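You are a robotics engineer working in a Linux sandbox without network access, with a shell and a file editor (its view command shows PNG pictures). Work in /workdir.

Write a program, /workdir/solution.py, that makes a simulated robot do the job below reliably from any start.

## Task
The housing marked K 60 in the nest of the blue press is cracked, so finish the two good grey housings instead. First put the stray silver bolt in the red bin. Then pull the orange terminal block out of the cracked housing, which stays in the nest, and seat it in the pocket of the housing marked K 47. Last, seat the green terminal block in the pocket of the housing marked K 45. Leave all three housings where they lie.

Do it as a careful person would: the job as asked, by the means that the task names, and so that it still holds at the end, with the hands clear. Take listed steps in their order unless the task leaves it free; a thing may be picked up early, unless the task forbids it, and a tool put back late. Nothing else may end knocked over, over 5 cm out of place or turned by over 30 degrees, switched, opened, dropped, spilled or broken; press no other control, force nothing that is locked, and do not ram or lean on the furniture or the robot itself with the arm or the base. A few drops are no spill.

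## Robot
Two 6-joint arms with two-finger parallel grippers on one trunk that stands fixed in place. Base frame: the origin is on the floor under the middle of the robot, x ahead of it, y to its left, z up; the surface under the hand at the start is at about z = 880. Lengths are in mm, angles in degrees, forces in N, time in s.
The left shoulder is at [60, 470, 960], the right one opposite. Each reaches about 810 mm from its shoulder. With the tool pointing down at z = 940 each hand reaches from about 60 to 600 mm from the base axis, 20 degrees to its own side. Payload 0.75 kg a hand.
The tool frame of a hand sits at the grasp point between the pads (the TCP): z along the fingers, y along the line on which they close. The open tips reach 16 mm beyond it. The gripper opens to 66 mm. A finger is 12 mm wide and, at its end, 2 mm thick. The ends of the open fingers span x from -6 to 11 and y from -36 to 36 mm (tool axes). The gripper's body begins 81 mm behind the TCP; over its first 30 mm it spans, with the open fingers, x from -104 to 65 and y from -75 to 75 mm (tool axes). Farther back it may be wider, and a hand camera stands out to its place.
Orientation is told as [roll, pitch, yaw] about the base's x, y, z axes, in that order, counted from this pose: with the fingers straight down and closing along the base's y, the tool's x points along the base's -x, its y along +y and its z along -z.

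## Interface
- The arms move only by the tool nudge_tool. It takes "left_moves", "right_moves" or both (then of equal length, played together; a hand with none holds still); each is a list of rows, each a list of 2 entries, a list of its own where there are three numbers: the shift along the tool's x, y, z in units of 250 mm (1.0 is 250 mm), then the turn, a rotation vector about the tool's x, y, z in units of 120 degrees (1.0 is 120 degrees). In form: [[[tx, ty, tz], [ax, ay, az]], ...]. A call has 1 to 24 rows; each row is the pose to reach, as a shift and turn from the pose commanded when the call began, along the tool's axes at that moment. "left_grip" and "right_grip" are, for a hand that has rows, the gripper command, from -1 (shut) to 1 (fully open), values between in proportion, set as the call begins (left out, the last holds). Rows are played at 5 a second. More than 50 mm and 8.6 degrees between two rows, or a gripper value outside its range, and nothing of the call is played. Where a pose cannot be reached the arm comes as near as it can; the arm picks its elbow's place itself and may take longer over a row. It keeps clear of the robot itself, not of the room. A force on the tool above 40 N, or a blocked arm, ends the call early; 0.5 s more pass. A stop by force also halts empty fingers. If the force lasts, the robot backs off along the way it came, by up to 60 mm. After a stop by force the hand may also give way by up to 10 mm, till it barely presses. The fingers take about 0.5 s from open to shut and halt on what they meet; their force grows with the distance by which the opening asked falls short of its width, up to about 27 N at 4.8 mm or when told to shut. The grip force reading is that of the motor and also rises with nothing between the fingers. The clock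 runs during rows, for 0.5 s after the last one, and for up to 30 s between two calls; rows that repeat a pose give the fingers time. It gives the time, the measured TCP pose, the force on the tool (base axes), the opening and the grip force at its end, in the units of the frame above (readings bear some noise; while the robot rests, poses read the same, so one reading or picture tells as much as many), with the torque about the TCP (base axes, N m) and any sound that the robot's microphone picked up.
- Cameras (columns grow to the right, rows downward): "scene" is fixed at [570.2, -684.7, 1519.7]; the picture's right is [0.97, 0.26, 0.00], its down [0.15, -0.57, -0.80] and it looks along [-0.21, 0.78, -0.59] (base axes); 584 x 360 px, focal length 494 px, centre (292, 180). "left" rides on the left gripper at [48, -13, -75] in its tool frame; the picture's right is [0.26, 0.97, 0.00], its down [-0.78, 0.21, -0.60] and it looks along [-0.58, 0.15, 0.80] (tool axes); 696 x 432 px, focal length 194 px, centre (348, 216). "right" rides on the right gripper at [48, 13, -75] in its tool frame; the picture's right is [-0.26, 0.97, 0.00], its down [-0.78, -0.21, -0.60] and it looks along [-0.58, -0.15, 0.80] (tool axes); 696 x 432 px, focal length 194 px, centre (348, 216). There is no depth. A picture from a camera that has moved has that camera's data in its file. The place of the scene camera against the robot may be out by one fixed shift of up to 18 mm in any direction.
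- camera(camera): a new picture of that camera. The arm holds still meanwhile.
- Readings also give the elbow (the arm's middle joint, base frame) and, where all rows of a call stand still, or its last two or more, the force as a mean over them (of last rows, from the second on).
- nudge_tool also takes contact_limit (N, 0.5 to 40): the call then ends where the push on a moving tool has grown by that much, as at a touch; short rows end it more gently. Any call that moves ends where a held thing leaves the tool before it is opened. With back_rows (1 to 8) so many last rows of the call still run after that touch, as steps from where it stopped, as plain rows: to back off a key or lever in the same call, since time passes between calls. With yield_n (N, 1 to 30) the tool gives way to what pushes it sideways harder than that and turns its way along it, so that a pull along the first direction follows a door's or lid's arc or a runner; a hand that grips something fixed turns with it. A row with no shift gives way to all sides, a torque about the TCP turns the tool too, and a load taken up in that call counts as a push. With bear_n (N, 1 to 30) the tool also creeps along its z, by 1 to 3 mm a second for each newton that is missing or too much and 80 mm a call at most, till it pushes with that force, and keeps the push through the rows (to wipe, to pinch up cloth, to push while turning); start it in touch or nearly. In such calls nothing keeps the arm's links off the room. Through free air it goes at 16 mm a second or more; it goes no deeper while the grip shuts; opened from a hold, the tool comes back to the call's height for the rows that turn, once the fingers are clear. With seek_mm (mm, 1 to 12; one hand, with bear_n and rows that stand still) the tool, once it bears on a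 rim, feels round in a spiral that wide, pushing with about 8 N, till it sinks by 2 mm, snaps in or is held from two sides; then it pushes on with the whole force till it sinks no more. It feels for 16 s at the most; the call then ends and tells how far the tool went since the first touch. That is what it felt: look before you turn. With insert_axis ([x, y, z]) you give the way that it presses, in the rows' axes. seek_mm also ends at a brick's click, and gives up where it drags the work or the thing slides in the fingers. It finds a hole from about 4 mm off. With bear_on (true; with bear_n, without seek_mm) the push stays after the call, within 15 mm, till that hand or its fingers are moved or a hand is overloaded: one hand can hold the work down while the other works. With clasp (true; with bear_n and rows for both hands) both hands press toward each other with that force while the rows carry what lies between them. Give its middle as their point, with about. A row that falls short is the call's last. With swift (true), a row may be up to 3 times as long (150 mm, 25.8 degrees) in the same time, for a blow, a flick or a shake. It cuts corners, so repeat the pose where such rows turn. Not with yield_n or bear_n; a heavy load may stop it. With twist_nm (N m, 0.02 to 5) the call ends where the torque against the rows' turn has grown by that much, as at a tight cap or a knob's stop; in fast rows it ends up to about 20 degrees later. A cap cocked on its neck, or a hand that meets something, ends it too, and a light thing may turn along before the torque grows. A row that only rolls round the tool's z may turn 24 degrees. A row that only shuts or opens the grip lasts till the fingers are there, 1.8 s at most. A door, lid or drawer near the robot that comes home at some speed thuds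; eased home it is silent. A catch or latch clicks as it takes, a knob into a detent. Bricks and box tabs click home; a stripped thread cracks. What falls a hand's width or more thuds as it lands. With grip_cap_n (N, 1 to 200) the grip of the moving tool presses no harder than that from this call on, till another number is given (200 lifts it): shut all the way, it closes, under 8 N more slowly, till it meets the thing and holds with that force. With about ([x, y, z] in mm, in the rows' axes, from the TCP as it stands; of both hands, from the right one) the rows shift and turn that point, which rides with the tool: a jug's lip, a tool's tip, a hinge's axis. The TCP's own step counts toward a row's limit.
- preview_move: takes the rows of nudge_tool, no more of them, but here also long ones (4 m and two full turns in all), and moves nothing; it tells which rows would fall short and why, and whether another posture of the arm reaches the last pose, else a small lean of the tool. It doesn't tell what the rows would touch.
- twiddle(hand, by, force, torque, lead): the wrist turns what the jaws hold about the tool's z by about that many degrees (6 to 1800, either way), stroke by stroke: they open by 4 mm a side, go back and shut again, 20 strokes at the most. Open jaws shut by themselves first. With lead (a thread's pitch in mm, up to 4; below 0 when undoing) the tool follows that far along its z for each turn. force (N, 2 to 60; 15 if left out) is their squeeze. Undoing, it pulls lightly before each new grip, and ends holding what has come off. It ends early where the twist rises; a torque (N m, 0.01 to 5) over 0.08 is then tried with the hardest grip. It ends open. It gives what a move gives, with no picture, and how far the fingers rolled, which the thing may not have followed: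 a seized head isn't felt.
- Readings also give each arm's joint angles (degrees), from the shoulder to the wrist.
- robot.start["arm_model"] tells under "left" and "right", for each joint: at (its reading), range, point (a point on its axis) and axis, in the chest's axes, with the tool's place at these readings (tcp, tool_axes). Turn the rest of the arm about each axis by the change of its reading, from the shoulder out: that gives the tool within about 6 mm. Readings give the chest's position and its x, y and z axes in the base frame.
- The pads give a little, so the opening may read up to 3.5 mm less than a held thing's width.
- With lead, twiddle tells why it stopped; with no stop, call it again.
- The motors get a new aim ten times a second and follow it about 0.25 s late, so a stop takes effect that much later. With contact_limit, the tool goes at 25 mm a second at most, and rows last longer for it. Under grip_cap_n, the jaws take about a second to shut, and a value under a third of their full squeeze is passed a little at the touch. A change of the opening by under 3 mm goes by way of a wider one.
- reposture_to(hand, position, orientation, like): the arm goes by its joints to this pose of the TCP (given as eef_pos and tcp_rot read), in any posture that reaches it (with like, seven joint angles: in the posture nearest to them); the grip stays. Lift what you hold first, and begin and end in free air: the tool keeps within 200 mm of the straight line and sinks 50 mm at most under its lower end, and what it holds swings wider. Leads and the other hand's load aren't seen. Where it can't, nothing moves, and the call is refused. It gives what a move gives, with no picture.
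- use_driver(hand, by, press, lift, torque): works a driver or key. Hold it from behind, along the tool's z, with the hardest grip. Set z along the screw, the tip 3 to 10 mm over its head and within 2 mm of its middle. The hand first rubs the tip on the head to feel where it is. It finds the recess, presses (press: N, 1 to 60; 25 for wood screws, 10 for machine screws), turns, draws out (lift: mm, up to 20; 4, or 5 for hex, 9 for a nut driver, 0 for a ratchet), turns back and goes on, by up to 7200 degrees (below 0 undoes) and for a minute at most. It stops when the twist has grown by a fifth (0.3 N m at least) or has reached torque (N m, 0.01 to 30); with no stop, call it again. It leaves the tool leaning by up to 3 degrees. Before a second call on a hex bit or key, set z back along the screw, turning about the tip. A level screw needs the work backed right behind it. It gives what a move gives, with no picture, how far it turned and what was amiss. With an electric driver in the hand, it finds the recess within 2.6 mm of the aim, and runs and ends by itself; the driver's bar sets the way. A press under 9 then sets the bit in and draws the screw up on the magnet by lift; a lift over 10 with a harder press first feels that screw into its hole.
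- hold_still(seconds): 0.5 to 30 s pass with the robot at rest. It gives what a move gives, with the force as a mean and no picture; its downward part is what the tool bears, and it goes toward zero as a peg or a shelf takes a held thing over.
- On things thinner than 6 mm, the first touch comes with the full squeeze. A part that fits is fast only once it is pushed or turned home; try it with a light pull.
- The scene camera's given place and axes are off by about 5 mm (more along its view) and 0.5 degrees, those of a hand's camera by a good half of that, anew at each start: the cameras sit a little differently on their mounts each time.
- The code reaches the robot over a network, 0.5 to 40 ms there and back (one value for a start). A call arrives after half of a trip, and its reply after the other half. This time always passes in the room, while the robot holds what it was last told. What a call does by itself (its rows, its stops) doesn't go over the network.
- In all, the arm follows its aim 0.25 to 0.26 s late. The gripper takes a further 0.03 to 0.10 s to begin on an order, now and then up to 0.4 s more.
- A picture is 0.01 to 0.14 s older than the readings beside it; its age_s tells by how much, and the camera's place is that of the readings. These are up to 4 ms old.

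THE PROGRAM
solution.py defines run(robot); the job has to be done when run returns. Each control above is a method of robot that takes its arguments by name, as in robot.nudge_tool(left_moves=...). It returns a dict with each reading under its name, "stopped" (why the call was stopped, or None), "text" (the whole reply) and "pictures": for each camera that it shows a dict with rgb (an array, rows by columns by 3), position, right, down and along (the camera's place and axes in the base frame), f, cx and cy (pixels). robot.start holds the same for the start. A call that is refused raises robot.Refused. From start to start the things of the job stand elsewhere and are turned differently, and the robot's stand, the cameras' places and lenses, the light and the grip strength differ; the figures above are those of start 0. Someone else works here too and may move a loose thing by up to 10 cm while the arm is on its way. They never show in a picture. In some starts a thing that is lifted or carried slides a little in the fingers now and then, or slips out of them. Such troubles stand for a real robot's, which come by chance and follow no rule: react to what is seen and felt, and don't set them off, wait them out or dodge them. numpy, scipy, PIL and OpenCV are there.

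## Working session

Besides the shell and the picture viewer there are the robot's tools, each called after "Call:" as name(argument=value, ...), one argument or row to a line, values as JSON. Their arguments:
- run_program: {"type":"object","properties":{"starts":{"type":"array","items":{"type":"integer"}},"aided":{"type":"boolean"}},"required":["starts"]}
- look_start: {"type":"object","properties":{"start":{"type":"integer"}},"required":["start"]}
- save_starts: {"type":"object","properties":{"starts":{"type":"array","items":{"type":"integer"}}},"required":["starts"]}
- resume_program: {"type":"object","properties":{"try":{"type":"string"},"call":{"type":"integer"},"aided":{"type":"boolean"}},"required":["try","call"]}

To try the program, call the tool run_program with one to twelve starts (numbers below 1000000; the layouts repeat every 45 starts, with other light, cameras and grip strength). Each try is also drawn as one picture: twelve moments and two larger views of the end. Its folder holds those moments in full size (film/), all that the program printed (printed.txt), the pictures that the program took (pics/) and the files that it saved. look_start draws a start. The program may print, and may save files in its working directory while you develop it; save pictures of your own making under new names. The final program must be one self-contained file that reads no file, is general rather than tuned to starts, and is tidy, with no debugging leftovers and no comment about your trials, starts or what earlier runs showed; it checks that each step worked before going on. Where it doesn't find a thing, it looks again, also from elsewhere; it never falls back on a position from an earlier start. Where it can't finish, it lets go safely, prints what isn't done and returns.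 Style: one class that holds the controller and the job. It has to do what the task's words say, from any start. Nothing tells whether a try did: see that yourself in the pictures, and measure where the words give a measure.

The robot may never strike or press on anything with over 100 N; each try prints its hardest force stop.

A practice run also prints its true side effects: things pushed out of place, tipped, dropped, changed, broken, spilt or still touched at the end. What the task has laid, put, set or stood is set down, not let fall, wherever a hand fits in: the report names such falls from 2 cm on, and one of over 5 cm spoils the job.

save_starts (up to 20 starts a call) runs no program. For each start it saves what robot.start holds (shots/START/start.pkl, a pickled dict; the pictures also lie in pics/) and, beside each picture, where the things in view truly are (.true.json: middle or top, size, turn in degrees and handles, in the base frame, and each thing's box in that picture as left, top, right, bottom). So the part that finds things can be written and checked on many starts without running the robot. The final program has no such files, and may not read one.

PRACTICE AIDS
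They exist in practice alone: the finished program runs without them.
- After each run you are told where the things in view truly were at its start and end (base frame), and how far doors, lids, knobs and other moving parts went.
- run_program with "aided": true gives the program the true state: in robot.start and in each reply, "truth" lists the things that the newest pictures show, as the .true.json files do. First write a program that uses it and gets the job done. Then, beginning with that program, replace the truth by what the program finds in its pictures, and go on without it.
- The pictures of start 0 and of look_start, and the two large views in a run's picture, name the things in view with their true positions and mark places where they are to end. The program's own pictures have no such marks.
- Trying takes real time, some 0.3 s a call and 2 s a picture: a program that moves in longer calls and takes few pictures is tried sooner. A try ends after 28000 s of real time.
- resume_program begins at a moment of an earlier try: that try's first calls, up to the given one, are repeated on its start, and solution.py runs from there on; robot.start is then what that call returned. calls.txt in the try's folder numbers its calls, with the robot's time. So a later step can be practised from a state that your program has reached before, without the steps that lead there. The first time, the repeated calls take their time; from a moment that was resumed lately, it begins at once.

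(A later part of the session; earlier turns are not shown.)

```bash
cd /workdir; cat dev/p2*.py
```

```text
# ------------------------------------------------------------------------------------ vision

# Hue from, hue to, least saturation, and the direction of the colour in RGB.
COLOURS = {"red": (-14, 7, 0.38, (1, -0.5, -0.5)), "orange": (8, 23, 0.42, (1, -0.2, -0.8)),
           "green": (100, 150, 0.26, (-0.5, 1, -0.5)), "blue": (205, 232, 0.26, (-1, 0, 1))}


def make_view(picture, camera):
    """A picture, balanced so that the bench is an even grey, with its camera's pose."""
    rgb = picture["rgb"].astype(np.float32)
    pixels = rgb[::4, ::4].reshape(-1, 3)
    peak = pixels.max(axis=1)
    grey = pixels[(np.ptp(pixels, axis=1) < 0.2 * peak) & (peak > 100) & (peak < 252)]
    if len(grey) > 100:
        rgb *= 185 / np.median(grey, axis=0)
    hsv = cv2.cvtColor(cv2.GaussianBlur(rgb, (0, 0), 0.6), cv2.COLOR_RGB2HSV)
    return SimpleNamespace(rgb=rgb, hsv=hsv, camera=camera, f=picture["f"],
                           centre=np.array([picture["cx"], picture["cy"]]) - 0.5,
                           blind=np.zeros(rgb.shape[:2], bool))


def camera_pose(picture):
    axes = np.stack([picture["right"], picture["down"], picture["along"]], axis=1)
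    return pose(picture["position"], Rotation.from_matrix(axes).as_matrix())


def project(view, points):
    local = apply(inverse(view.camera), points)
    return view.f * local[..., :2] / np.maximum(local[..., 2:], 3.0) + view.centre


def on_plane(view, pixel, z):
    """Where a pixel's ray meets the level plane z; far away for a ray that does not sink."""
    ray = view.camera[:3, :3] @ np.r_[(pixel - view.centre) / view.f, 1]
    return view.camera[:3, 3] + ray * (z - view.camera[2, 3]) / min(ray[2], -1e-3)


def in_sight(view, pixels, margin=3):
    height, width = view.blind.shape
    u, v = np.round(pixels[..., 0]).astype(int), np.round(pixels[..., 1]).astype(int)
    inside = (u >= margin) & (u < width - margin) & (v >= margin) & (v < height - margin)
    return inside & ~view.blind[np.clip(v, 0, height - 1), np.clip(u, 0, width - 1)]


def sample(image, pixels, interpolation=cv2.INTER_LINEAR):
    pixels = np.clip(pixels, -10, 4000).astype(np.float32)
    return cv2.remap(image, pixels[..., 0], pixels[..., 1], interpolation,
                     borderMode=cv2.BORDER_REPLICATE)


def silhouette(view, solids, grow=0):
    """The pixels covered by convex solids, each given by its corners."""
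    mask = np.zeros(view.blind.shape, np.uint8)
    for points in solids:
        depth = apply(inverse(view.camera), points)[:, 2] - 3.0
        ahead = depth > 0
        if ahead.any():
            cuts = [a + (b - a) * da / (da - db) for a, da in zip(points[ahead], depth[ahead])
                    for b, db in zip(points[~ahead], depth[~ahead])]
            pixels = project(view, np.vstack([points[ahead]] + cuts))
            cv2.fillConvexPoly(mask, cv2.convexHull(np.round(pixels * 4).astype(np.int32)), 1, shift=2)
    if grow:
        mask = cv2.dilate(mask, np.ones((2 * grow + 1,) * 2, np.uint8))
    return mask > 0


def hiding(view, mask):
    return SimpleNamespace(**{**vars(view), "blind": mask})


def finger_solids(tool, opening):
    sections = [[corners((x0, opening / 2 + y0, z), (x1, opening / 2 + y1, z))[::2] * (1, side, 1)
                 for z, x0, x1, y0, y1 in FINGER] for side in (1, -1)]
    return [apply(tool, np.vstack(pair)) for finger in sections for pair in zip(finger, finger[1:])]


def colour_mask(view, colour):
    low, high, saturation, _ = COLOURS[colour]
    return (((view.hsv[..., 0] - low) % 360 < high - low) & (view.hsv[..., 1] > saturation)
            & (view.hsv[..., 1] * view.hsv[..., 2] > 13))


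def coloured(view):
    """The pixels of all larger things that are not grey."""
    mask = cv2.morphologyEx(np.uint8(view.hsv[..., 1] > 0.24), cv2.MORPH_OPEN, np.ones((9, 9), np.uint8))
    return cv2.dilate(mask, np.ones((5, 5), np.uint8)) > 0


def colour_blobs(view, colour, z):
    """Patches of a colour, largest first, with their place and width if they lie at height z."""
    mask = (colour_mask(view, colour) & ~view.blind).astype(np.uint8)
    mask = cv2.morphologyEx(mask, cv2.MORPH_CLOSE, np.ones((3, 3), np.uint8))
    mask = cv2.morphologyEx(mask, cv2.MORPH_OPEN, np.ones((3, 3), np.uint8))
    _, labels, stats, middles = cv2.connectedComponentsWithStats(mask)
    blobs = []
    for i in 1 + np.argsort(-stats[1:, cv2.CC_STAT_AREA])[:12]:
        area = stats[i, cv2.CC_STAT_AREA]
        place = on_plane(view, middles[i], z)
        local = apply(inverse(view.camera), place)
        if area >= 16 and local[2] > 0:
            width = np.sqrt(area * unit(local)[2]) * local[2] / view.f
            blobs.append(SimpleNamespace(mask=labels == i, pixel=middles[i], place=place, width=width))
    return blobs


def visible_edges(view, frame, edges):
    """The edge samples that face the camera, their pixels and their normals in the picture."""
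    toward_eye = apply(inverse(frame), view.camera[:3, 3]) - edges[:, :3]
    facing, other_facing = (np.sum(unit(toward_eye) * edges[:, k:k + 3], axis=1) for k in (6, 9))
    front, crease = facing > 0, np.minimum(facing, other_facing) > 0.2
    edges = np.c_[edges[:, :12], np.where(crease, CREASE, edges[:, 12])]
    shown = np.where(np.isin(edges[:, 12], (DARK, CONTACT)), facing > 0.2, crease | (front != (other_facing > 0)))
    at_rim = edges[:, :2] - toward_eye[:, :2] * edges[:, 2:3] / np.maximum(toward_eye[:, 2:], 1)
    shown &= (edges[:, 12] != GOLD) | np.all(np.abs(at_rim) < (17.5, 12.5), axis=1)
    pixels = project(view, apply(frame, edges[:, :3]))
    shown &= in_sight(view, pixels)
    edges, pixels = edges[shown], pixels[shown]
    forward = edges[:, 3:6] * np.where(front[shown], 0.1, -0.1)[:, None]
    along = unit(project(view, apply(frame, edges[:, :3] + forward)) - pixels)
    return edges, pixels, along[:, ::-1] * (-1, 1)


def edge_strength(left, right, kind, tint, fine=False):
    """How well the RGB on both sides of edge samples agrees with what their kinds lead to expect."""
    slope, tint, grey = right - left, np.float32(tint), np.full(3, 1 / 3, np.float32)
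    contrast = np.sqrt(np.square(slope) @ grey)
    fading = 130 * (left @ tint / (left @ grey + 40) - right @ tint / (right @ grey + 40))
    return np.select([kind == DARK, kind == GOLD, kind == CONTACT, kind == OUTLINE],
                     [slope @ grey, slope @ np.float32((-1, 0, 0.5)), slope @ (np.float32((0.6, 0.7, -0.7)) - tint),
                      np.minimum(contrast, fading) if fine else fading], contrast)


def slide_onto_edges(view, frames, edges, reach, tint=(0, 0, 0)):
    """Slides rough poses by up to reach mm across the line of sight; gives the one that fits best."""
    best, best_score = frames[0], 0.0
    for frame in frames:
        shown, pixels, normals = visible_edges(view, frame, edges)
        if len(shown) < 8:
            continue
        per_pixel = max(apply(inverse(view.camera), frame[:3, 3])[2], 30) / view.f
        ticks = np.linspace(-1, 1, 21) * reach / per_pixel
        slides = np.array(list(product(ticks, ticks)))
        places, across = pixels[:, None] + slides, normals[:, None] * max(1.2, 0.7 * (ticks[1] - ticks[0]))
        strength = edge_strength(sample(view.rgb, places - across), sample(view.rgb, places + across),
                                 shown[:, 12:], tint)
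        scores = np.sum(strength / (np.abs(strength) + 15), axis=0)
        if scores.max() > best_score:
            best_score = scores.max()
            best = shifted(frame, view.camera[:3, :2] @ slides[scores.argmax()] * per_pixel)
    return best


def find_edges(view, frame, edges, reach, tint):
    """Looks for each visible edge sample within reach pixels of where the pose puts it."""
    edges, pixels, normals = visible_edges(view, frame, edges)
    if len(edges) < 8:
        return None
    step = 0.25 if reach < 5 else 0.75
    offsets = np.arange(-reach - 1, reach + 1.01, step)
    line, along = pixels[:, None] + normals[:, None] * offsets[:, None], normals[:, None, ::-1] * (1, -1)
    profile = sum(sample(view.rgb, line + k * along, cv2.INTER_CUBIC) for k in (-1, 0, 1)) / 3
    span = round(0.75 / step)
    left, right, offsets = profile[:, :-2 * span], profile[:, 2 * span:], offsets[span:-span]
    strength = edge_strength(left, right, edges[:, 12:], tint, fine=reach < 2.5)
    rows = np.arange(len(edges))
    best = 1 + np.argmax((strength * np.exp(-0.5 * (offsets / reach) ** 2))[:, 1:-1], axis=1)
    before, peak, after = (strength[rows, best + k] for k in (-1, 0, 1))
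    offset = offsets[best] + step * np.clip((before - after) / (2 * (before + after) - 4 * peak - 1e-6), -1, 1)
    offset += 0.19 * np.clip((right - left)[rows, best].mean(axis=1) / 25, -1, 1)  # light bleeds into dark
    found = (peak > 4) & (peak >= before) & (peak >= after)
    return SimpleNamespace(points=edges[:, :3], pixels=pixels + normals * offset[:, None], normals=normals,
                           weights=found * np.clip(peak / 25, 0, 1), kinds=edges[:, 12])


def fit_edges(view, frame, edges, reaches, slack, tint=(0, 0, 0), expected=None):
    """Fits a pose to a picture. slack: how far each of its six freedoms may stray from expected."""
    expected = frame if expected is None else expected
    stiffness = np.diag(1 / np.square(np.array(slack, float)))
    to_camera = inverse(view.camera)
    for reach in reaches:
        seen = find_edges(view, frame, edges, reach, tint)
        if seen is None:
            return SimpleNamespace(pose=frame, share=0.0, count=0, marks=0.0)
        noise = 0.2 * reach
        for _ in range(4):
            world = apply(frame, seen.points)
            local = apply(to_camera, world)
            depth = np.maximum(local[:, 2:], 3.0)
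            misses = np.sum((project(view, world) - seen.pixels) * seen.normals, axis=1)
            inward = -np.sum(seen.normals * local[:, :2] / depth, axis=1)
            by_shift = view.f / depth * np.c_[seen.normals, inward] @ to_camera[:3, :3]
            jacobian = np.c_[by_shift, np.radians(np.cross(world - frame[:3, 3], by_shift))]
            weights = seen.weights / (noise ** 2 + misses ** 2)
            normal = jacobian.T @ (weights[:, None] * jacobian) + stiffness
            pull = jacobian.T @ (weights * misses) + stiffness @ twist_between(expected, frame)
            frame = nudged(frame, -np.linalg.solve(normal, pull))
    marks, telling = np.isin(seen.kinds, (DARK, CONTACT)), seen.kinds != CREASE
    good = (seen.weights > 0) & (np.abs(misses) < 0.7) & telling
    return SimpleNamespace(pose=frame, share=good.sum() / max(1, telling.sum()), count=int(good.sum()),
                           marks=np.sum((good * seen.weights)[marks]) - 0.3 * marks.sum())


def overlap(view, mask, solids):
    drawn = silhouette(view, solids) & ~view.blind
    return np.count_nonzero(drawn & mask) / max(1, np.count_nonzero(drawn | mask))


def match_boxes(view, mask, boxes, guesses):
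    """The level pose at which boxes best cover a mask, and how well they do."""
    def misfit(frame):
        return -overlap(view, mask, [apply(frame, corners(*box)) for box in boxes])

    def moved(frame, by):
        return nudged(frame, np.r_[by[:2], 0, 0, 0, by[2]])

    results = []
    for guess in sorted(guesses, key=misfit)[:3]:
        best = minimize(lambda by: misfit(moved(guess, by)), np.zeros(3), method="Nelder-Mead",
                        options={"initial_simplex": np.vstack([np.zeros(3), np.diag([20, 20, 10])]),
                                 "xatol": 1.0, "fatol": 0.002, "maxfev": 120})
        results.append((moved(guess, best.x), -best.fun))
    return max(results, key=lambda result: result[1])


def on_bench(place):
    return 170 < place[0] < 780 and abs(place[1]) < 600


def find_press(view):
    """The pose of the housing in the nest, from the blue press and the orange block it holds."""
    blue = colour_mask(view, "blue") & ~view.blind
    results = []
    for blob in colour_blobs(view, "orange", BENCH + NEST_RIM_HEIGHT + 9):
        if on_bench(blob.place) and 10 < blob.width < 55:
            near = silhouette(view, [blob.place + corners((-190, -190, -60), (190, 190, 200))])
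            guesses = [level(*blob.place[:2], BENCH + NEST_RIM_HEIGHT, yaw) for yaw in range(0, 360, 3)]
            scores = [overlap(view, blue & near, [apply(guess, corners(*box)) for box in PRESS_BLUE])
                      for guess in guesses]
            results.append((guesses[np.argmax(scores)], max(scores)))
    frame, score = max(results, key=lambda result: result[1], default=(None, 0))
    return frame if score > 0.3 else None


def find_bin(view):
    blobs = [b for b in colour_blobs(view, "red", BENCH + 40) if on_bench(b.place) and b.width > 90]
    if not blobs:
        return None
    guesses = [level(*blobs[0].place[:2], BENCH, yaw) for yaw in range(0, 90, 15)]
    frame, score = match_boxes(view, blobs[0].mask, [BIN_BOX], guesses)
    return fit_bin(view, frame, (20, 20, 0.1, 0.1, 0.1, 10)).pose if score > 0.7 else None


def fit_bin(view, frame, slack):
    first = float(np.clip(25 * view.f / np.linalg.norm(frame[:3, 3] - view.camera[:3, 3]), 14, 40))
    fit = fit_edges(view, frame, BIN_EDGES, (first, 0.7 * first, 8, 5, 3, 3), slack, COLOURS["red"][3])
    fit.cover = overlap(view, colour_mask(view, "red") & ~view.blind, [apply(fit.pose, corners(*BIN_BOX))])
    return fit


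def top_view(view, frame, low, high, scale):
    """The grey picture of a rectangle in a frame's xy plane (rows along y), and where it is seen."""
    x, y = np.meshgrid(np.arange(low[0], high[0], scale), np.arange(low[1], high[1], scale))
    pixels = project(view, apply(frame, np.dstack([x, y, 0 * x])))
    return sample(view.rgb, pixels).min(axis=2), in_sight(view, pixels)


def draw_strokes(canvas, strokes, origin, scale, width, shade):
    for stroke in strokes:
        points = np.round((np.array(stroke) - origin) / scale).astype(np.int32)
        cv2.polylines(canvas, [points], False, shade, max(1, round(width / scale)))


def slopes(grey, valid):
    """The picture's gradients, with strong ones capped so that shapes count, not contrast."""
    grey = cv2.GaussianBlur(grey, (0, 0), 0.6)
    slope = np.dstack([cv2.Sobel(grey, cv2.CV_32F, 1, 0), cv2.Sobel(grey, cv2.CV_32F, 0, 1)]) / 8
    weight = cv2.erode(valid, np.ones((3, 3), np.uint8)) / (np.linalg.norm(slope, axis=2) + 20)
    return slope * weight[..., None]


@lru_cache
def housing_templates(scale, radius):
    """The slopes in a sketch of a housing's top, centred on the pocket, at each of 48 headings."""
    fine = 0.5
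    sketch, mask = np.zeros((2, round(2 * radius / fine), round(2 * radius / fine)), np.float32)
    sketch[:] = 160
    cv2.fillPoly(mask, [np.int32((np.array(HOUSING_OUTLINE) * 0.97 + radius) / fine)], 1)
    draw_strokes(sketch, [[(0, 14), (0, 28)], [(0, 46), (0, 51)]], -radius, fine, 9, 88)
    cv2.fillPoly(sketch, [np.int32((np.array(POCKET) + radius) / fine)], 64)
    draw_strokes(sketch, [[(-6, 0), (6, 0)]], -radius, fine, 17, 83)
    draw_strokes(sketch, [[hole, hole] for hole in HOUSING_HOLES], -radius, fine, 6.8, 70)
    draw_strokes(sketch, LETTER_K + DIGITS["4"], -radius, fine, 1.6, 48)
    draw_strokes(sketch, DIGITS["5"] + DIGITS["7"], -radius, fine, 1.6, 96)
    draw_strokes(sketch, [[(35, -11), (63, -11)]], -radius, fine, 4, 136)
    sketch = cv2.GaussianBlur(sketch, (0, 0), 1.3 / fine)
    size = round(2 * radius / scale)
    templates = []
    for yaw in np.arange(0, 360, 7.5):
        turn = spin((0, 0, yaw))[:2, :2] * fine / scale
        warp = np.c_[turn, radius / scale - turn @ np.full(2, radius / fine)]
        turned, inside = (cv2.warpAffine(layer, warp, (size, size)) for layer in (sketch, mask))
        templates.append((yaw, slopes(turned, inside), inside))
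    return templates


def housing_guesses(view, low, high, count):
    """The likeliest poses of housings whose pockets lie in a rectangle of the bench."""
    scale, radius, z = 2.0, 96.0, BENCH + RIM_HEIGHT
    grey, seen = top_view(hiding(view, view.blind | coloured(view)), level(0, 0, z),
                          np.subtract(low, radius), np.add(high, radius), scale / 2)
    grey, seen = (cv2.resize(np.float32(layer), None, fx=0.5, fy=0.5, interpolation=cv2.INTER_AREA)
                  for layer in (grey, seen))
    seen = np.float32(seen > 0.99)
    slope = slopes(grey, seen)
    energy = np.sum(slope ** 2, axis=2)

    def total(image, kernel):
        return cv2.matchTemplate(image, kernel, cv2.TM_CCORR)

    templates = housing_templates(scale, radius)
    scores = []
    for _, sketch, inside in templates:
        weight = np.sum(sketch ** 2, axis=2)
        spread = (total(energy, inside) + 6) * np.maximum(total(seen, weight), 0.7 * weight.sum())
        scores.append(total(slope, sketch) / np.sqrt(spread))
    best, heading = np.max(scores, axis=0), np.argmax(scores, axis=0)
    guesses = []
    while len(guesses) < count and best.max() > 0.28:
        row, column = np.unravel_index(best.argmax(), best.shape)
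        guesses.append(level(low[0] + column * scale, low[1] + row * scale, z, templates[heading[row, column]][0]))
        cv2.circle(best, (int(column), int(row)), round(12 / scale), 0, -1)
    return guesses


def fit_housing(view, frame, edges=HOUSING_EDGES, tint=(0, 0, 0)):
    """The best fit from a rough pose, which is tried nearer and farther along the line of sight."""
    sight = unit(frame[:3, 3] - view.camera[:3, 3])
    fits = []
    for farther in (0, 9, -9):
        guesses = [nudged(frame, np.r_[farther * sight, 0, 0, yaw]) for yaw in (0, 4, -4)]
        guess = slide_onto_edges(view, guesses, edges, 11, tint)
        fits.append(fit_edges(view, guess, edges, (4, 3, 3, 2, 2), (10, 10, 10, 3, 3, 5), tint))
    return max(fits, key=lambda fit: fit.marks + fit.count / 3)


def find_housings(view):
    """The poses of the loose housings that a view shows."""
    found = []
    for guess in housing_guesses(view, (220, -520), (700, 480), 8):
        fit = fit_housing(view, guess)
        frame = level(*on_plane(view, project(view, fit.pose[:3, 3]), BENCH + RIM_HEIGHT), yaw_of(fit.pose))
        if fit.marks > 45 and all(gap_between(frame, other)[0] > 40 for other in found):
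            found.append(frame)
    return found


def read_label(view, frame):
    """'K 45' or 'K 47' by the last digit on a housing, or None where it cannot be told."""
    low, high, scale = np.array([57.3, -7.0]), (67.5, 7.5), 0.25
    grey, seen = top_view(view, frame @ level(0, 0, LABEL_HEIGHT), low - 0.75, np.add(high, 0.75), scale)
    scores = {}
    for digit in "57":
        sketch = np.ones(np.subtract(grey.shape, 6), np.float32)
        draw_strokes(sketch, DIGITS[digit], low, scale, 1.7, 0)
        scores[digit] = cv2.matchTemplate(grey, cv2.GaussianBlur(sketch, (0, 0), 2.5), cv2.TM_CCOEFF_NORMED).max()
    digit = max(scores, key=scores.get)
    clear = seen.mean() > 0.9 and scores[digit] > max(0.55, min(scores.values()) + 0.15)
    return "K 4" + digit if clear else None


def resting_axes():
    """The block's axes as it lies on each of its six sides; the first is upright."""
    return [spin(turn) for turn in ((0, 0, 0), (90, 0, 0), (-90, 0, 0), (0, 90, 0), (0, -90, 0), (180, 0, 0))]


def upper_side(block):
    return max(resting_axes(), key=lambda axes: (block[:3, :3] @ axes.T)[2, 2])


def fit_block(view, colour, frame, slack, reaches=(6, 4, 3, 2, 2), expected=None):
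    """Fits a block's pose and rates it by its edges, its markings and the colour it covers."""
    fit = fit_edges(view, frame, BLOCK_EDGES, reaches, slack, COLOURS[colour][3], expected)
    solid = apply(fit.pose, BLOCK_CORNERS)
    near = silhouette(view, [solid], 8) & ~view.blind
    fit.cover = overlap(view, filled(colour_mask(view, colour) & near) & near, [solid])
    fit.score = fit.share + fit.cover + fit.marks / 60
    fit.sure = fit.share > 0.55 and fit.cover > 0.75
    return fit


def filled(mask):
    """The convex hull of a mask."""
    result = np.zeros(mask.shape, np.uint8)
    if mask.any():
        cv2.fillConvexPoly(result, cv2.convexHull(cv2.findNonZero(mask.astype(np.uint8))), 1)
    return result > 0


def cropped(view, mask, margin):
    """The part of a view around a mask, and that part of the mask."""
    x, y, width, height = cv2.boundingRect(mask.astype(np.uint8))
    left, top = max(0, x - margin), max(0, y - margin)
    part = np.s_[top:y + height + margin, left:x + width + margin]
    return SimpleNamespace(rgb=view.rgb[part].copy(), hsv=view.hsv[part], blind=view.blind[part], f=view.f,
                           camera=view.camera, centre=view.centre - (left, top)), mask[part]


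def match_block(view, colour, mask, guesses, slack, count):
    """The best fit to a patch of colour among the count rough poses that best match its outline."""
    view, mask = cropped(view, mask, 45)
    ways = spin(np.outer(np.arange(0, 360, 15), UP))[:, :2, 0]
    reach = (np.argwhere(mask)[:, ::-1] @ ways.T).max(axis=0) + 0.3
    for _ in range(3):
        local = apply(inverse(view.camera), guesses[:, :3, 3])
        drawn = (project(view, apply(guesses, BLOCK_CORNERS)) @ ways.T).max(axis=1)
        slide = np.c_[(reach - drawn) @ ways * 2 / len(ways), np.zeros(len(guesses))] * local[:, 2:] / view.f
        farther = np.clip(drawn.mean(axis=1, keepdims=True) / reach.mean() - 1, -0.06, 0.06)
        guesses = shifted(guesses, (slide + farther * local) @ view.camera[:3, :3].T)
    likeliest = guesses[np.argsort(np.abs(reach - drawn).mean(axis=1))[:count]]
    fits = sorted((fit_block(view, colour, guess, slack) for guess in likeliest), key=lambda fit: -fit.score)
    return max(fits[:1] + [fit_block(view, colour, fit.pose, slack) for fit in fits[:3]], key=lambda fit: fit.score)


def find_block(view, colour, blob):
    """The best fit of a block to a patch of its colour: flat on any of its sides, or else aslant."""
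    flat = spin(np.outer(np.arange(0, 360, 15), UP))[:, None] @ resting_axes()
    fit = match_block(view, colour, blob.mask, pose(blob.place, flat.reshape(-1, 3, 3)), (10, 10, 10, 3, 3, 20), 40)
    if not (fit.sure and fit.share > 0.7 and fit.marks > 8):
        aslant = pose(blob.place, Rotation.random(5000, random_state=0).as_matrix())
        fit = max(fit, match_block(view, colour, blob.mask, aslant, [15] * 6, 100), key=lambda fit: fit.score)
    return fit


def block_place(view, colour):
    """Roughly where a block of a colour lies on the bench, or None."""
    blobs = [blob for blob in colour_blobs(view, colour, BENCH + 14) if on_bench(blob.place) and 12 < blob.width < 55]
    return blobs[0].place if blobs else None


def bolt_axes(lies):
    """The directions of bolts, each given as x, y, z of its thread's middle, heading and rise."""
    heading, rise = np.radians(lies[..., 3]), np.radians(lies[..., 4])
    return np.stack([np.cos(heading) * np.cos(rise), np.sin(heading) * np.cos(rise), np.sin(rise)], axis=-1)


def bolt_pose(lie):
    return pose(lie[:3], spin((0, 0, lie[3])) @ spin((0, -lie[4], 0)))


def bolt_lie(frame):
    return np.r_[frame[:3, 3], yaw_of(frame), 90 - angle_between(frame[:3, 0], UP)]


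def glint(view, lies):
    """How much each lie looks like a thread: a bright, speckled ridge of the right length."""
    axes = bolt_axes(lies)
    across = unit(np.cross(axes, lies[:, :3] - view.camera[:3, 3]))
    steps = np.array(list(product(np.arange(-39, 40, 2), (-4.7, -1, 1, 4.7))), float)
    pixels = project(view, lies[:, None, :3] + steps @ np.stack([axes, across], axis=1))
    shade = np.log(sample(view.rgb, pixels).min(axis=2) + 30).reshape(len(lies), 10, 4, 4)
    seen = in_sight(view, pixels).reshape(shade.shape)[..., 1:3].all(axis=(2, 3))
    middle, flanks = shade[..., 1:3].mean(axis=(2, 3)), shade[..., ::3].mean(axis=2)
    ridge = np.tanh((middle - 0.7 * flanks.max(axis=2) - 0.3 * flanks.min(axis=2)) / 0.4) * seen
    speckle = np.tanh(np.abs(np.diff(shade[..., 1:3], axis=2)).mean(axis=(2, 3)) / 0.03)
    thread = (ridge * speckle)[:, 2:8]
    beyond = np.maximum(ridge[:, [0, 1, 8, 9]], 0).mean(axis=1)
    return (thread.mean(axis=1) + np.sort(thread, axis=1)[:, 1]) / 2 - 0.6 * beyond


def refine_bolt(views, lie, spread):
    """The lie near a rough one that glints most in all views, and its mean glint."""
    def rating(lies):
        resting = BENCH + 8 + 28 * np.abs(bolt_axes(lies)[:, 2])
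        return (np.mean([glint(view, lies) for view in views], axis=0)
                - 0.04 * np.tanh(np.abs(lies[:, 2] - resting) / 10)
                - 0.002 * np.sum(((lies - lie) / spread) ** 2, axis=1))

    chance, best, scatter = np.random.default_rng(0), lie, np.diag(np.square(spread))
    for _ in range(9):
        lies = chance.multivariate_normal(best, scatter, 250)
        elite = lies[np.argsort(-rating(lies))[:20]]
        best, scatter = elite.mean(axis=0), 1.5 * np.cov(elite.T)
    return best, np.mean([glint(view, best[None])[0] for view in views])


def find_bolt(views):
    """The lie that looks most like the bolt in several views of one place, and its glint."""
    guesses = []
    for view in views:
        shade = np.log(cv2.GaussianBlur(view.rgb.min(axis=2), (0, 0), 1.2) + 30)
        bright = cv2.morphologyEx(shade, cv2.MORPH_TOPHAT, np.ones((13, 13), np.uint8)) * ~view.blind
        peaks = np.argwhere((bright > 0.1) & (bright == cv2.dilate(bright, np.ones((5, 5), np.uint8))))
        lies = np.array([np.r_[place, heading, rise] for pixel in peaks[:, ::-1]
                         for rise, height in ((0, 8), (25, 20))
                         for place in [on_plane(view, pixel, BENCH + height)]
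                         if on_bench(place) and np.linalg.norm(place - view.camera[:3, 3]) < 330
                         for heading in range(0, 360 if rise else 180, 12)])[:30000]
        scores = glint(view, lies) if len(lies) else []
        for _ in range(min(3, len(lies))):
            guesses.append(refine_bolt([view], lies[scores.argmax()], (8, 8, 0.1, 6, 0.1))[0])
            scores[np.linalg.norm(lies[:, :2] - guesses[-1][:2], axis=1) < 25] = -1
    results = [refine_bolt(views, guess, (6, 6, 8, 10, 20)) for guess in guesses]
    return max(results, key=lambda result: result[1], default=(None, 0.0))
```

```bash
cd /workdir; cat dev/p3*.py
```

```text
# -------------------------------------------------------------------------------------- arms

UPPER_ARM, FOREARM, HAND_LENGTH = 305.85, 300.0, 199.7
FINGERS_DOWN = np.diag([-1.0, 1.0, -1.0])
FINGERTIP = np.array([3.0, 0.0, 16.0])
FULL_OPENING = 66.0
# Joints: waist, shoulder (from upright), elbow, forearm roll, wrist bend, wrist roll.
JOINTS_LOW = np.array([-110, -60, 17, -150, 18, -168])
JOINTS_HIGH = np.array([110, 79, 150, 150, 118, 168])
# How far friction and weight keep each joint from its aim, after it has turned up or down.
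JOINT_PLAY = np.array([[-0.18, 0.15, -0.4, -0.15, -0.2, -0.12], [0.18, 2.5, 0.55, 0.15, 0.25, 0.12]])


def about(axis, angles):
    return spin(np.multiply.outer(angles, np.eye(3)["xyz".index(axis)]))


def arm_links(shoulder, joints):
    """The elbow, the wrist and the tool's pose; joints may be a whole stack of postures."""
    waist, lean, bend, roll, flex, twist = np.moveaxis(np.asarray(joints, float), -1, 0)
    forearm = about("z", waist) @ about("y", lean + bend)
    axes = forearm @ about("z", roll) @ about("y", flex) @ about("z", twist)
    elbow = shoulder + UPPER_ARM * (about("z", waist) @ about("y", lean))[..., 2]
    wrist = elbow + FOREARM * forearm[..., 2]
    return elbow, wrist, pose(wrist + HAND_LENGTH * axes[..., 2], axes)


def arm_joints(shoulder, tool):
    """The joints for a pose or a stack of poses, with the elbow up and the wrist bent forward."""
    x, y, z = np.moveaxis(tool[..., :3, 3] - HAND_LENGTH * tool[..., :3, 2] - shoulder, -1, 0)
    stretch = (x * x + y * y + z * z - UPPER_ARM ** 2 - FOREARM ** 2) / (2 * UPPER_ARM * FOREARM)
    bend = np.arccos(np.clip(stretch, -1, 1))
    lean = np.arctan2(np.hypot(x, y), z) - np.arctan2(FOREARM * np.sin(bend), UPPER_ARM + FOREARM * np.cos(bend))
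    waist, lean, bend = np.degrees([np.arctan2(y, x), lean, bend])
    hand = about("y", -lean - bend) @ about("z", -waist) @ tool[..., :3, :3]
    wrist = np.degrees([np.arctan2(hand[..., 1, 2], hand[..., 0, 2]), np.arccos(np.clip(hand[..., 2, 2], -1, 1)),
                        np.arctan2(hand[..., 2, 1], -hand[..., 2, 0])])
    return np.stack([waist, lean, bend, *wrist], axis=-1)


def joint_room(joints):
    return np.minimum(joints - JOINTS_LOW, JOINTS_HIGH - joints).min(axis=-1)


def swing_between(shoulder, start, end):
    """Poses between two others, as the joints turn evenly and the height changes evenly."""
    count = 2 + int(np.abs(np.diff(arm_joints(shoulder, np.array([start, end])), axis=0) * (3, 3, 2, 1.2, 1.2, 1.2)).max() / 8)
    tools = arm_links(shoulder, np.linspace(arm_joints(shoulder, start), arm_joints(shoulder, end), count))[2]
    tools[:, 2, 3] = np.linspace(start[2, 3], end[2, 3], count)
    return tools[1:-1]


def lattice(low, high, spacing):
    """Points on the edges of a box."""
    ticks = [np.linspace(a, b, 1 + int(np.ceil((b - a) / spacing))) for a, b in zip(low, high)]
    points = np.array(list(product(*ticks)))
    return points[np.sum((points == low) | (points == high), axis=1) >= 2]


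def hand_points(hand, opening):
    """Points on the fingers, the gripper's body, the cameras and the line of sight, in the tool's frame."""
    sections = [[np.interp(z, FINGER[::-1, 0], column[::-1]) for column in FINGER.T] for z in range(16, -73, -8)]
    finger = np.array([(x, opening / 2 + y, z) for z, x0, x1, y0, y1 in sections
                       for x, y in ((x0, y0), (x0, y1), ((x0 + x1) / 2, y1), (x1, y1), (x1, y0))])
    side = 1 if hand == "right" else -1
    return np.vstack([finger, finger * (1, -1, 1), lattice((-22, -75, -112), (22, 75, -81), 16),
                      lattice((45, 5, -94), (65, 25, -74), 10) * (1, side, 1),
                      lattice((-108, -23, -140), (-60, 23, -92), 24),
                      lattice((-30, -30, -215), (30, 30, -125), 30),
                      np.linspace((16, 4 * side, -25), (48, 13 * side, -75), 7)])


def box_distance(points, low, high):
    """How far points are from a box; negative inside it."""
    beyond = np.maximum(np.float32(low) - points, points - np.float32(high))
    x, y, z = np.moveaxis(beyond, -1, 0)
    deepest = np.maximum(np.maximum(x, y), z)
    return np.where(deepest < 0, deepest, np.sqrt(sum(np.maximum(k, 0) ** 2 for k in (x, y, z))))


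def distance_from(points, frame, boxes):
    local = np.float32(apply(inverse(frame), points))
    return np.min([box_distance(local, *box) for box in boxes], axis=0)


# ------------------------------------------------------------------------------------ grasps

SET_DOWN_TILTS = np.arange(-45, 56, 5)


def combinations(*choices):
    return np.array(list(product(*choices)), float).T


def pointing(tip, heading, tilt, lean=0.0):
    """The tool with its fingertips at a place. Tilt swings them toward the heading, the camera under them."""
    return pose(tip, about("z", heading) @ about("x", lean) @ FINGERS_DOWN @ about("y", -tilt)) @ pose(-FINGERTIP)


def block_grasps(block, skews, depth):
    """Grips on a block from above, in its own frame. Skewed ones turn it as the fingers close."""
    top = upper_side(block)
    half = np.abs(top) @ BLOCK_HALF
    side, skew, tilt = combinations((0, 90, 180, 270), skews, np.arange(-55, 76, 5))
    tip = np.outer(half[2] - depth + 5 * np.abs(np.sin(np.radians(tilt))), UP)
    width = 2 * np.where(side % 180, half[0], half[1])
    return SimpleNamespace(poses=pose(axes=top.T) @ pointing(tip, side + skew, tilt),
                           openings=width + 14 + np.abs(skew) / 3, costs=(tilt / 50) ** 2 + np.abs(skew) / 8)


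def bolt_grasps(bolt):
    """Grips across the bolt's thread, in its own frame."""
    along, flip, tilt, lean, opening = combinations((-14, -7, 0, 7, 14, 19, -19), (0, 180), range(-45, 46, 15),
                                                    (0, 12, -12, 24, -24), (20, 28))
    axis = apply(bolt, np.outer(along, (1, 0, 0)))
    lowest = BENCH + 2 + np.abs(np.sin(np.radians([lean, tilt])) * [opening / 2, 5 + 0 * opening]).sum(axis=0)
    tip = np.c_[axis[:, :2], np.maximum(axis[:, 2] - 8, lowest)]
    shallow = np.maximum(tip[:, 2] - axis[:, 2] + 6, 0)
    return SimpleNamespace(poses=inverse(bolt) @ pointing(tip, yaw_of(bolt) + flip, tilt, lean), openings=opening,
                           costs=(along / 14) ** 2 + (tilt / 40) ** 2 + (lean / 20) ** 2 + (28 - opening) / 10
                           + shallow ** 2 / 2)


def bin_grasps(_):
    """Pinches on the bin's walls, in its own frame."""
    wall, along, flip, tilt = combinations((0, 90, 180, 270), range(-50, 51, 25), (0, 180), range(-45, 46, 15))
    tip = np.outer(along, (1, 0, 0)) + (0, 93, BIN_HEIGHT - 20)
    return SimpleNamespace(poses=pose(axes=about("z", wall)) @ pointing(tip, flip, tilt),
                           openings=np.full(len(wall), 40.0), costs=(along / 50) ** 2 + (tilt / 30) ** 2)


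def set_down_costs(holds):
    """For blocks held so in the tool, how badly each of SET_DOWN_TILTS stands them upright."""
    upward = pointing((0, 0, 0), 0, SET_DOWN_TILTS)[:, 2, :3] @ holds[..., :3, :3]
    lean = np.degrees(np.arccos(np.clip(np.abs(upward).max(axis=-1), 0, 1)))
    quarter_turns = np.round(1 - upward[..., 2])
    return np.where(lean < 24, lean / 10 + (SET_DOWN_TILTS / 55) ** 4 + 10 * quarter_turns, np.inf)


def lowered_onto(tools, load, height):
    """Tool poses, each moved up or down till the lowest point of its load is at a height."""
    return shifted(tools, np.outer(height - apply(tools, load)[..., 2].min(axis=1), UP))
```

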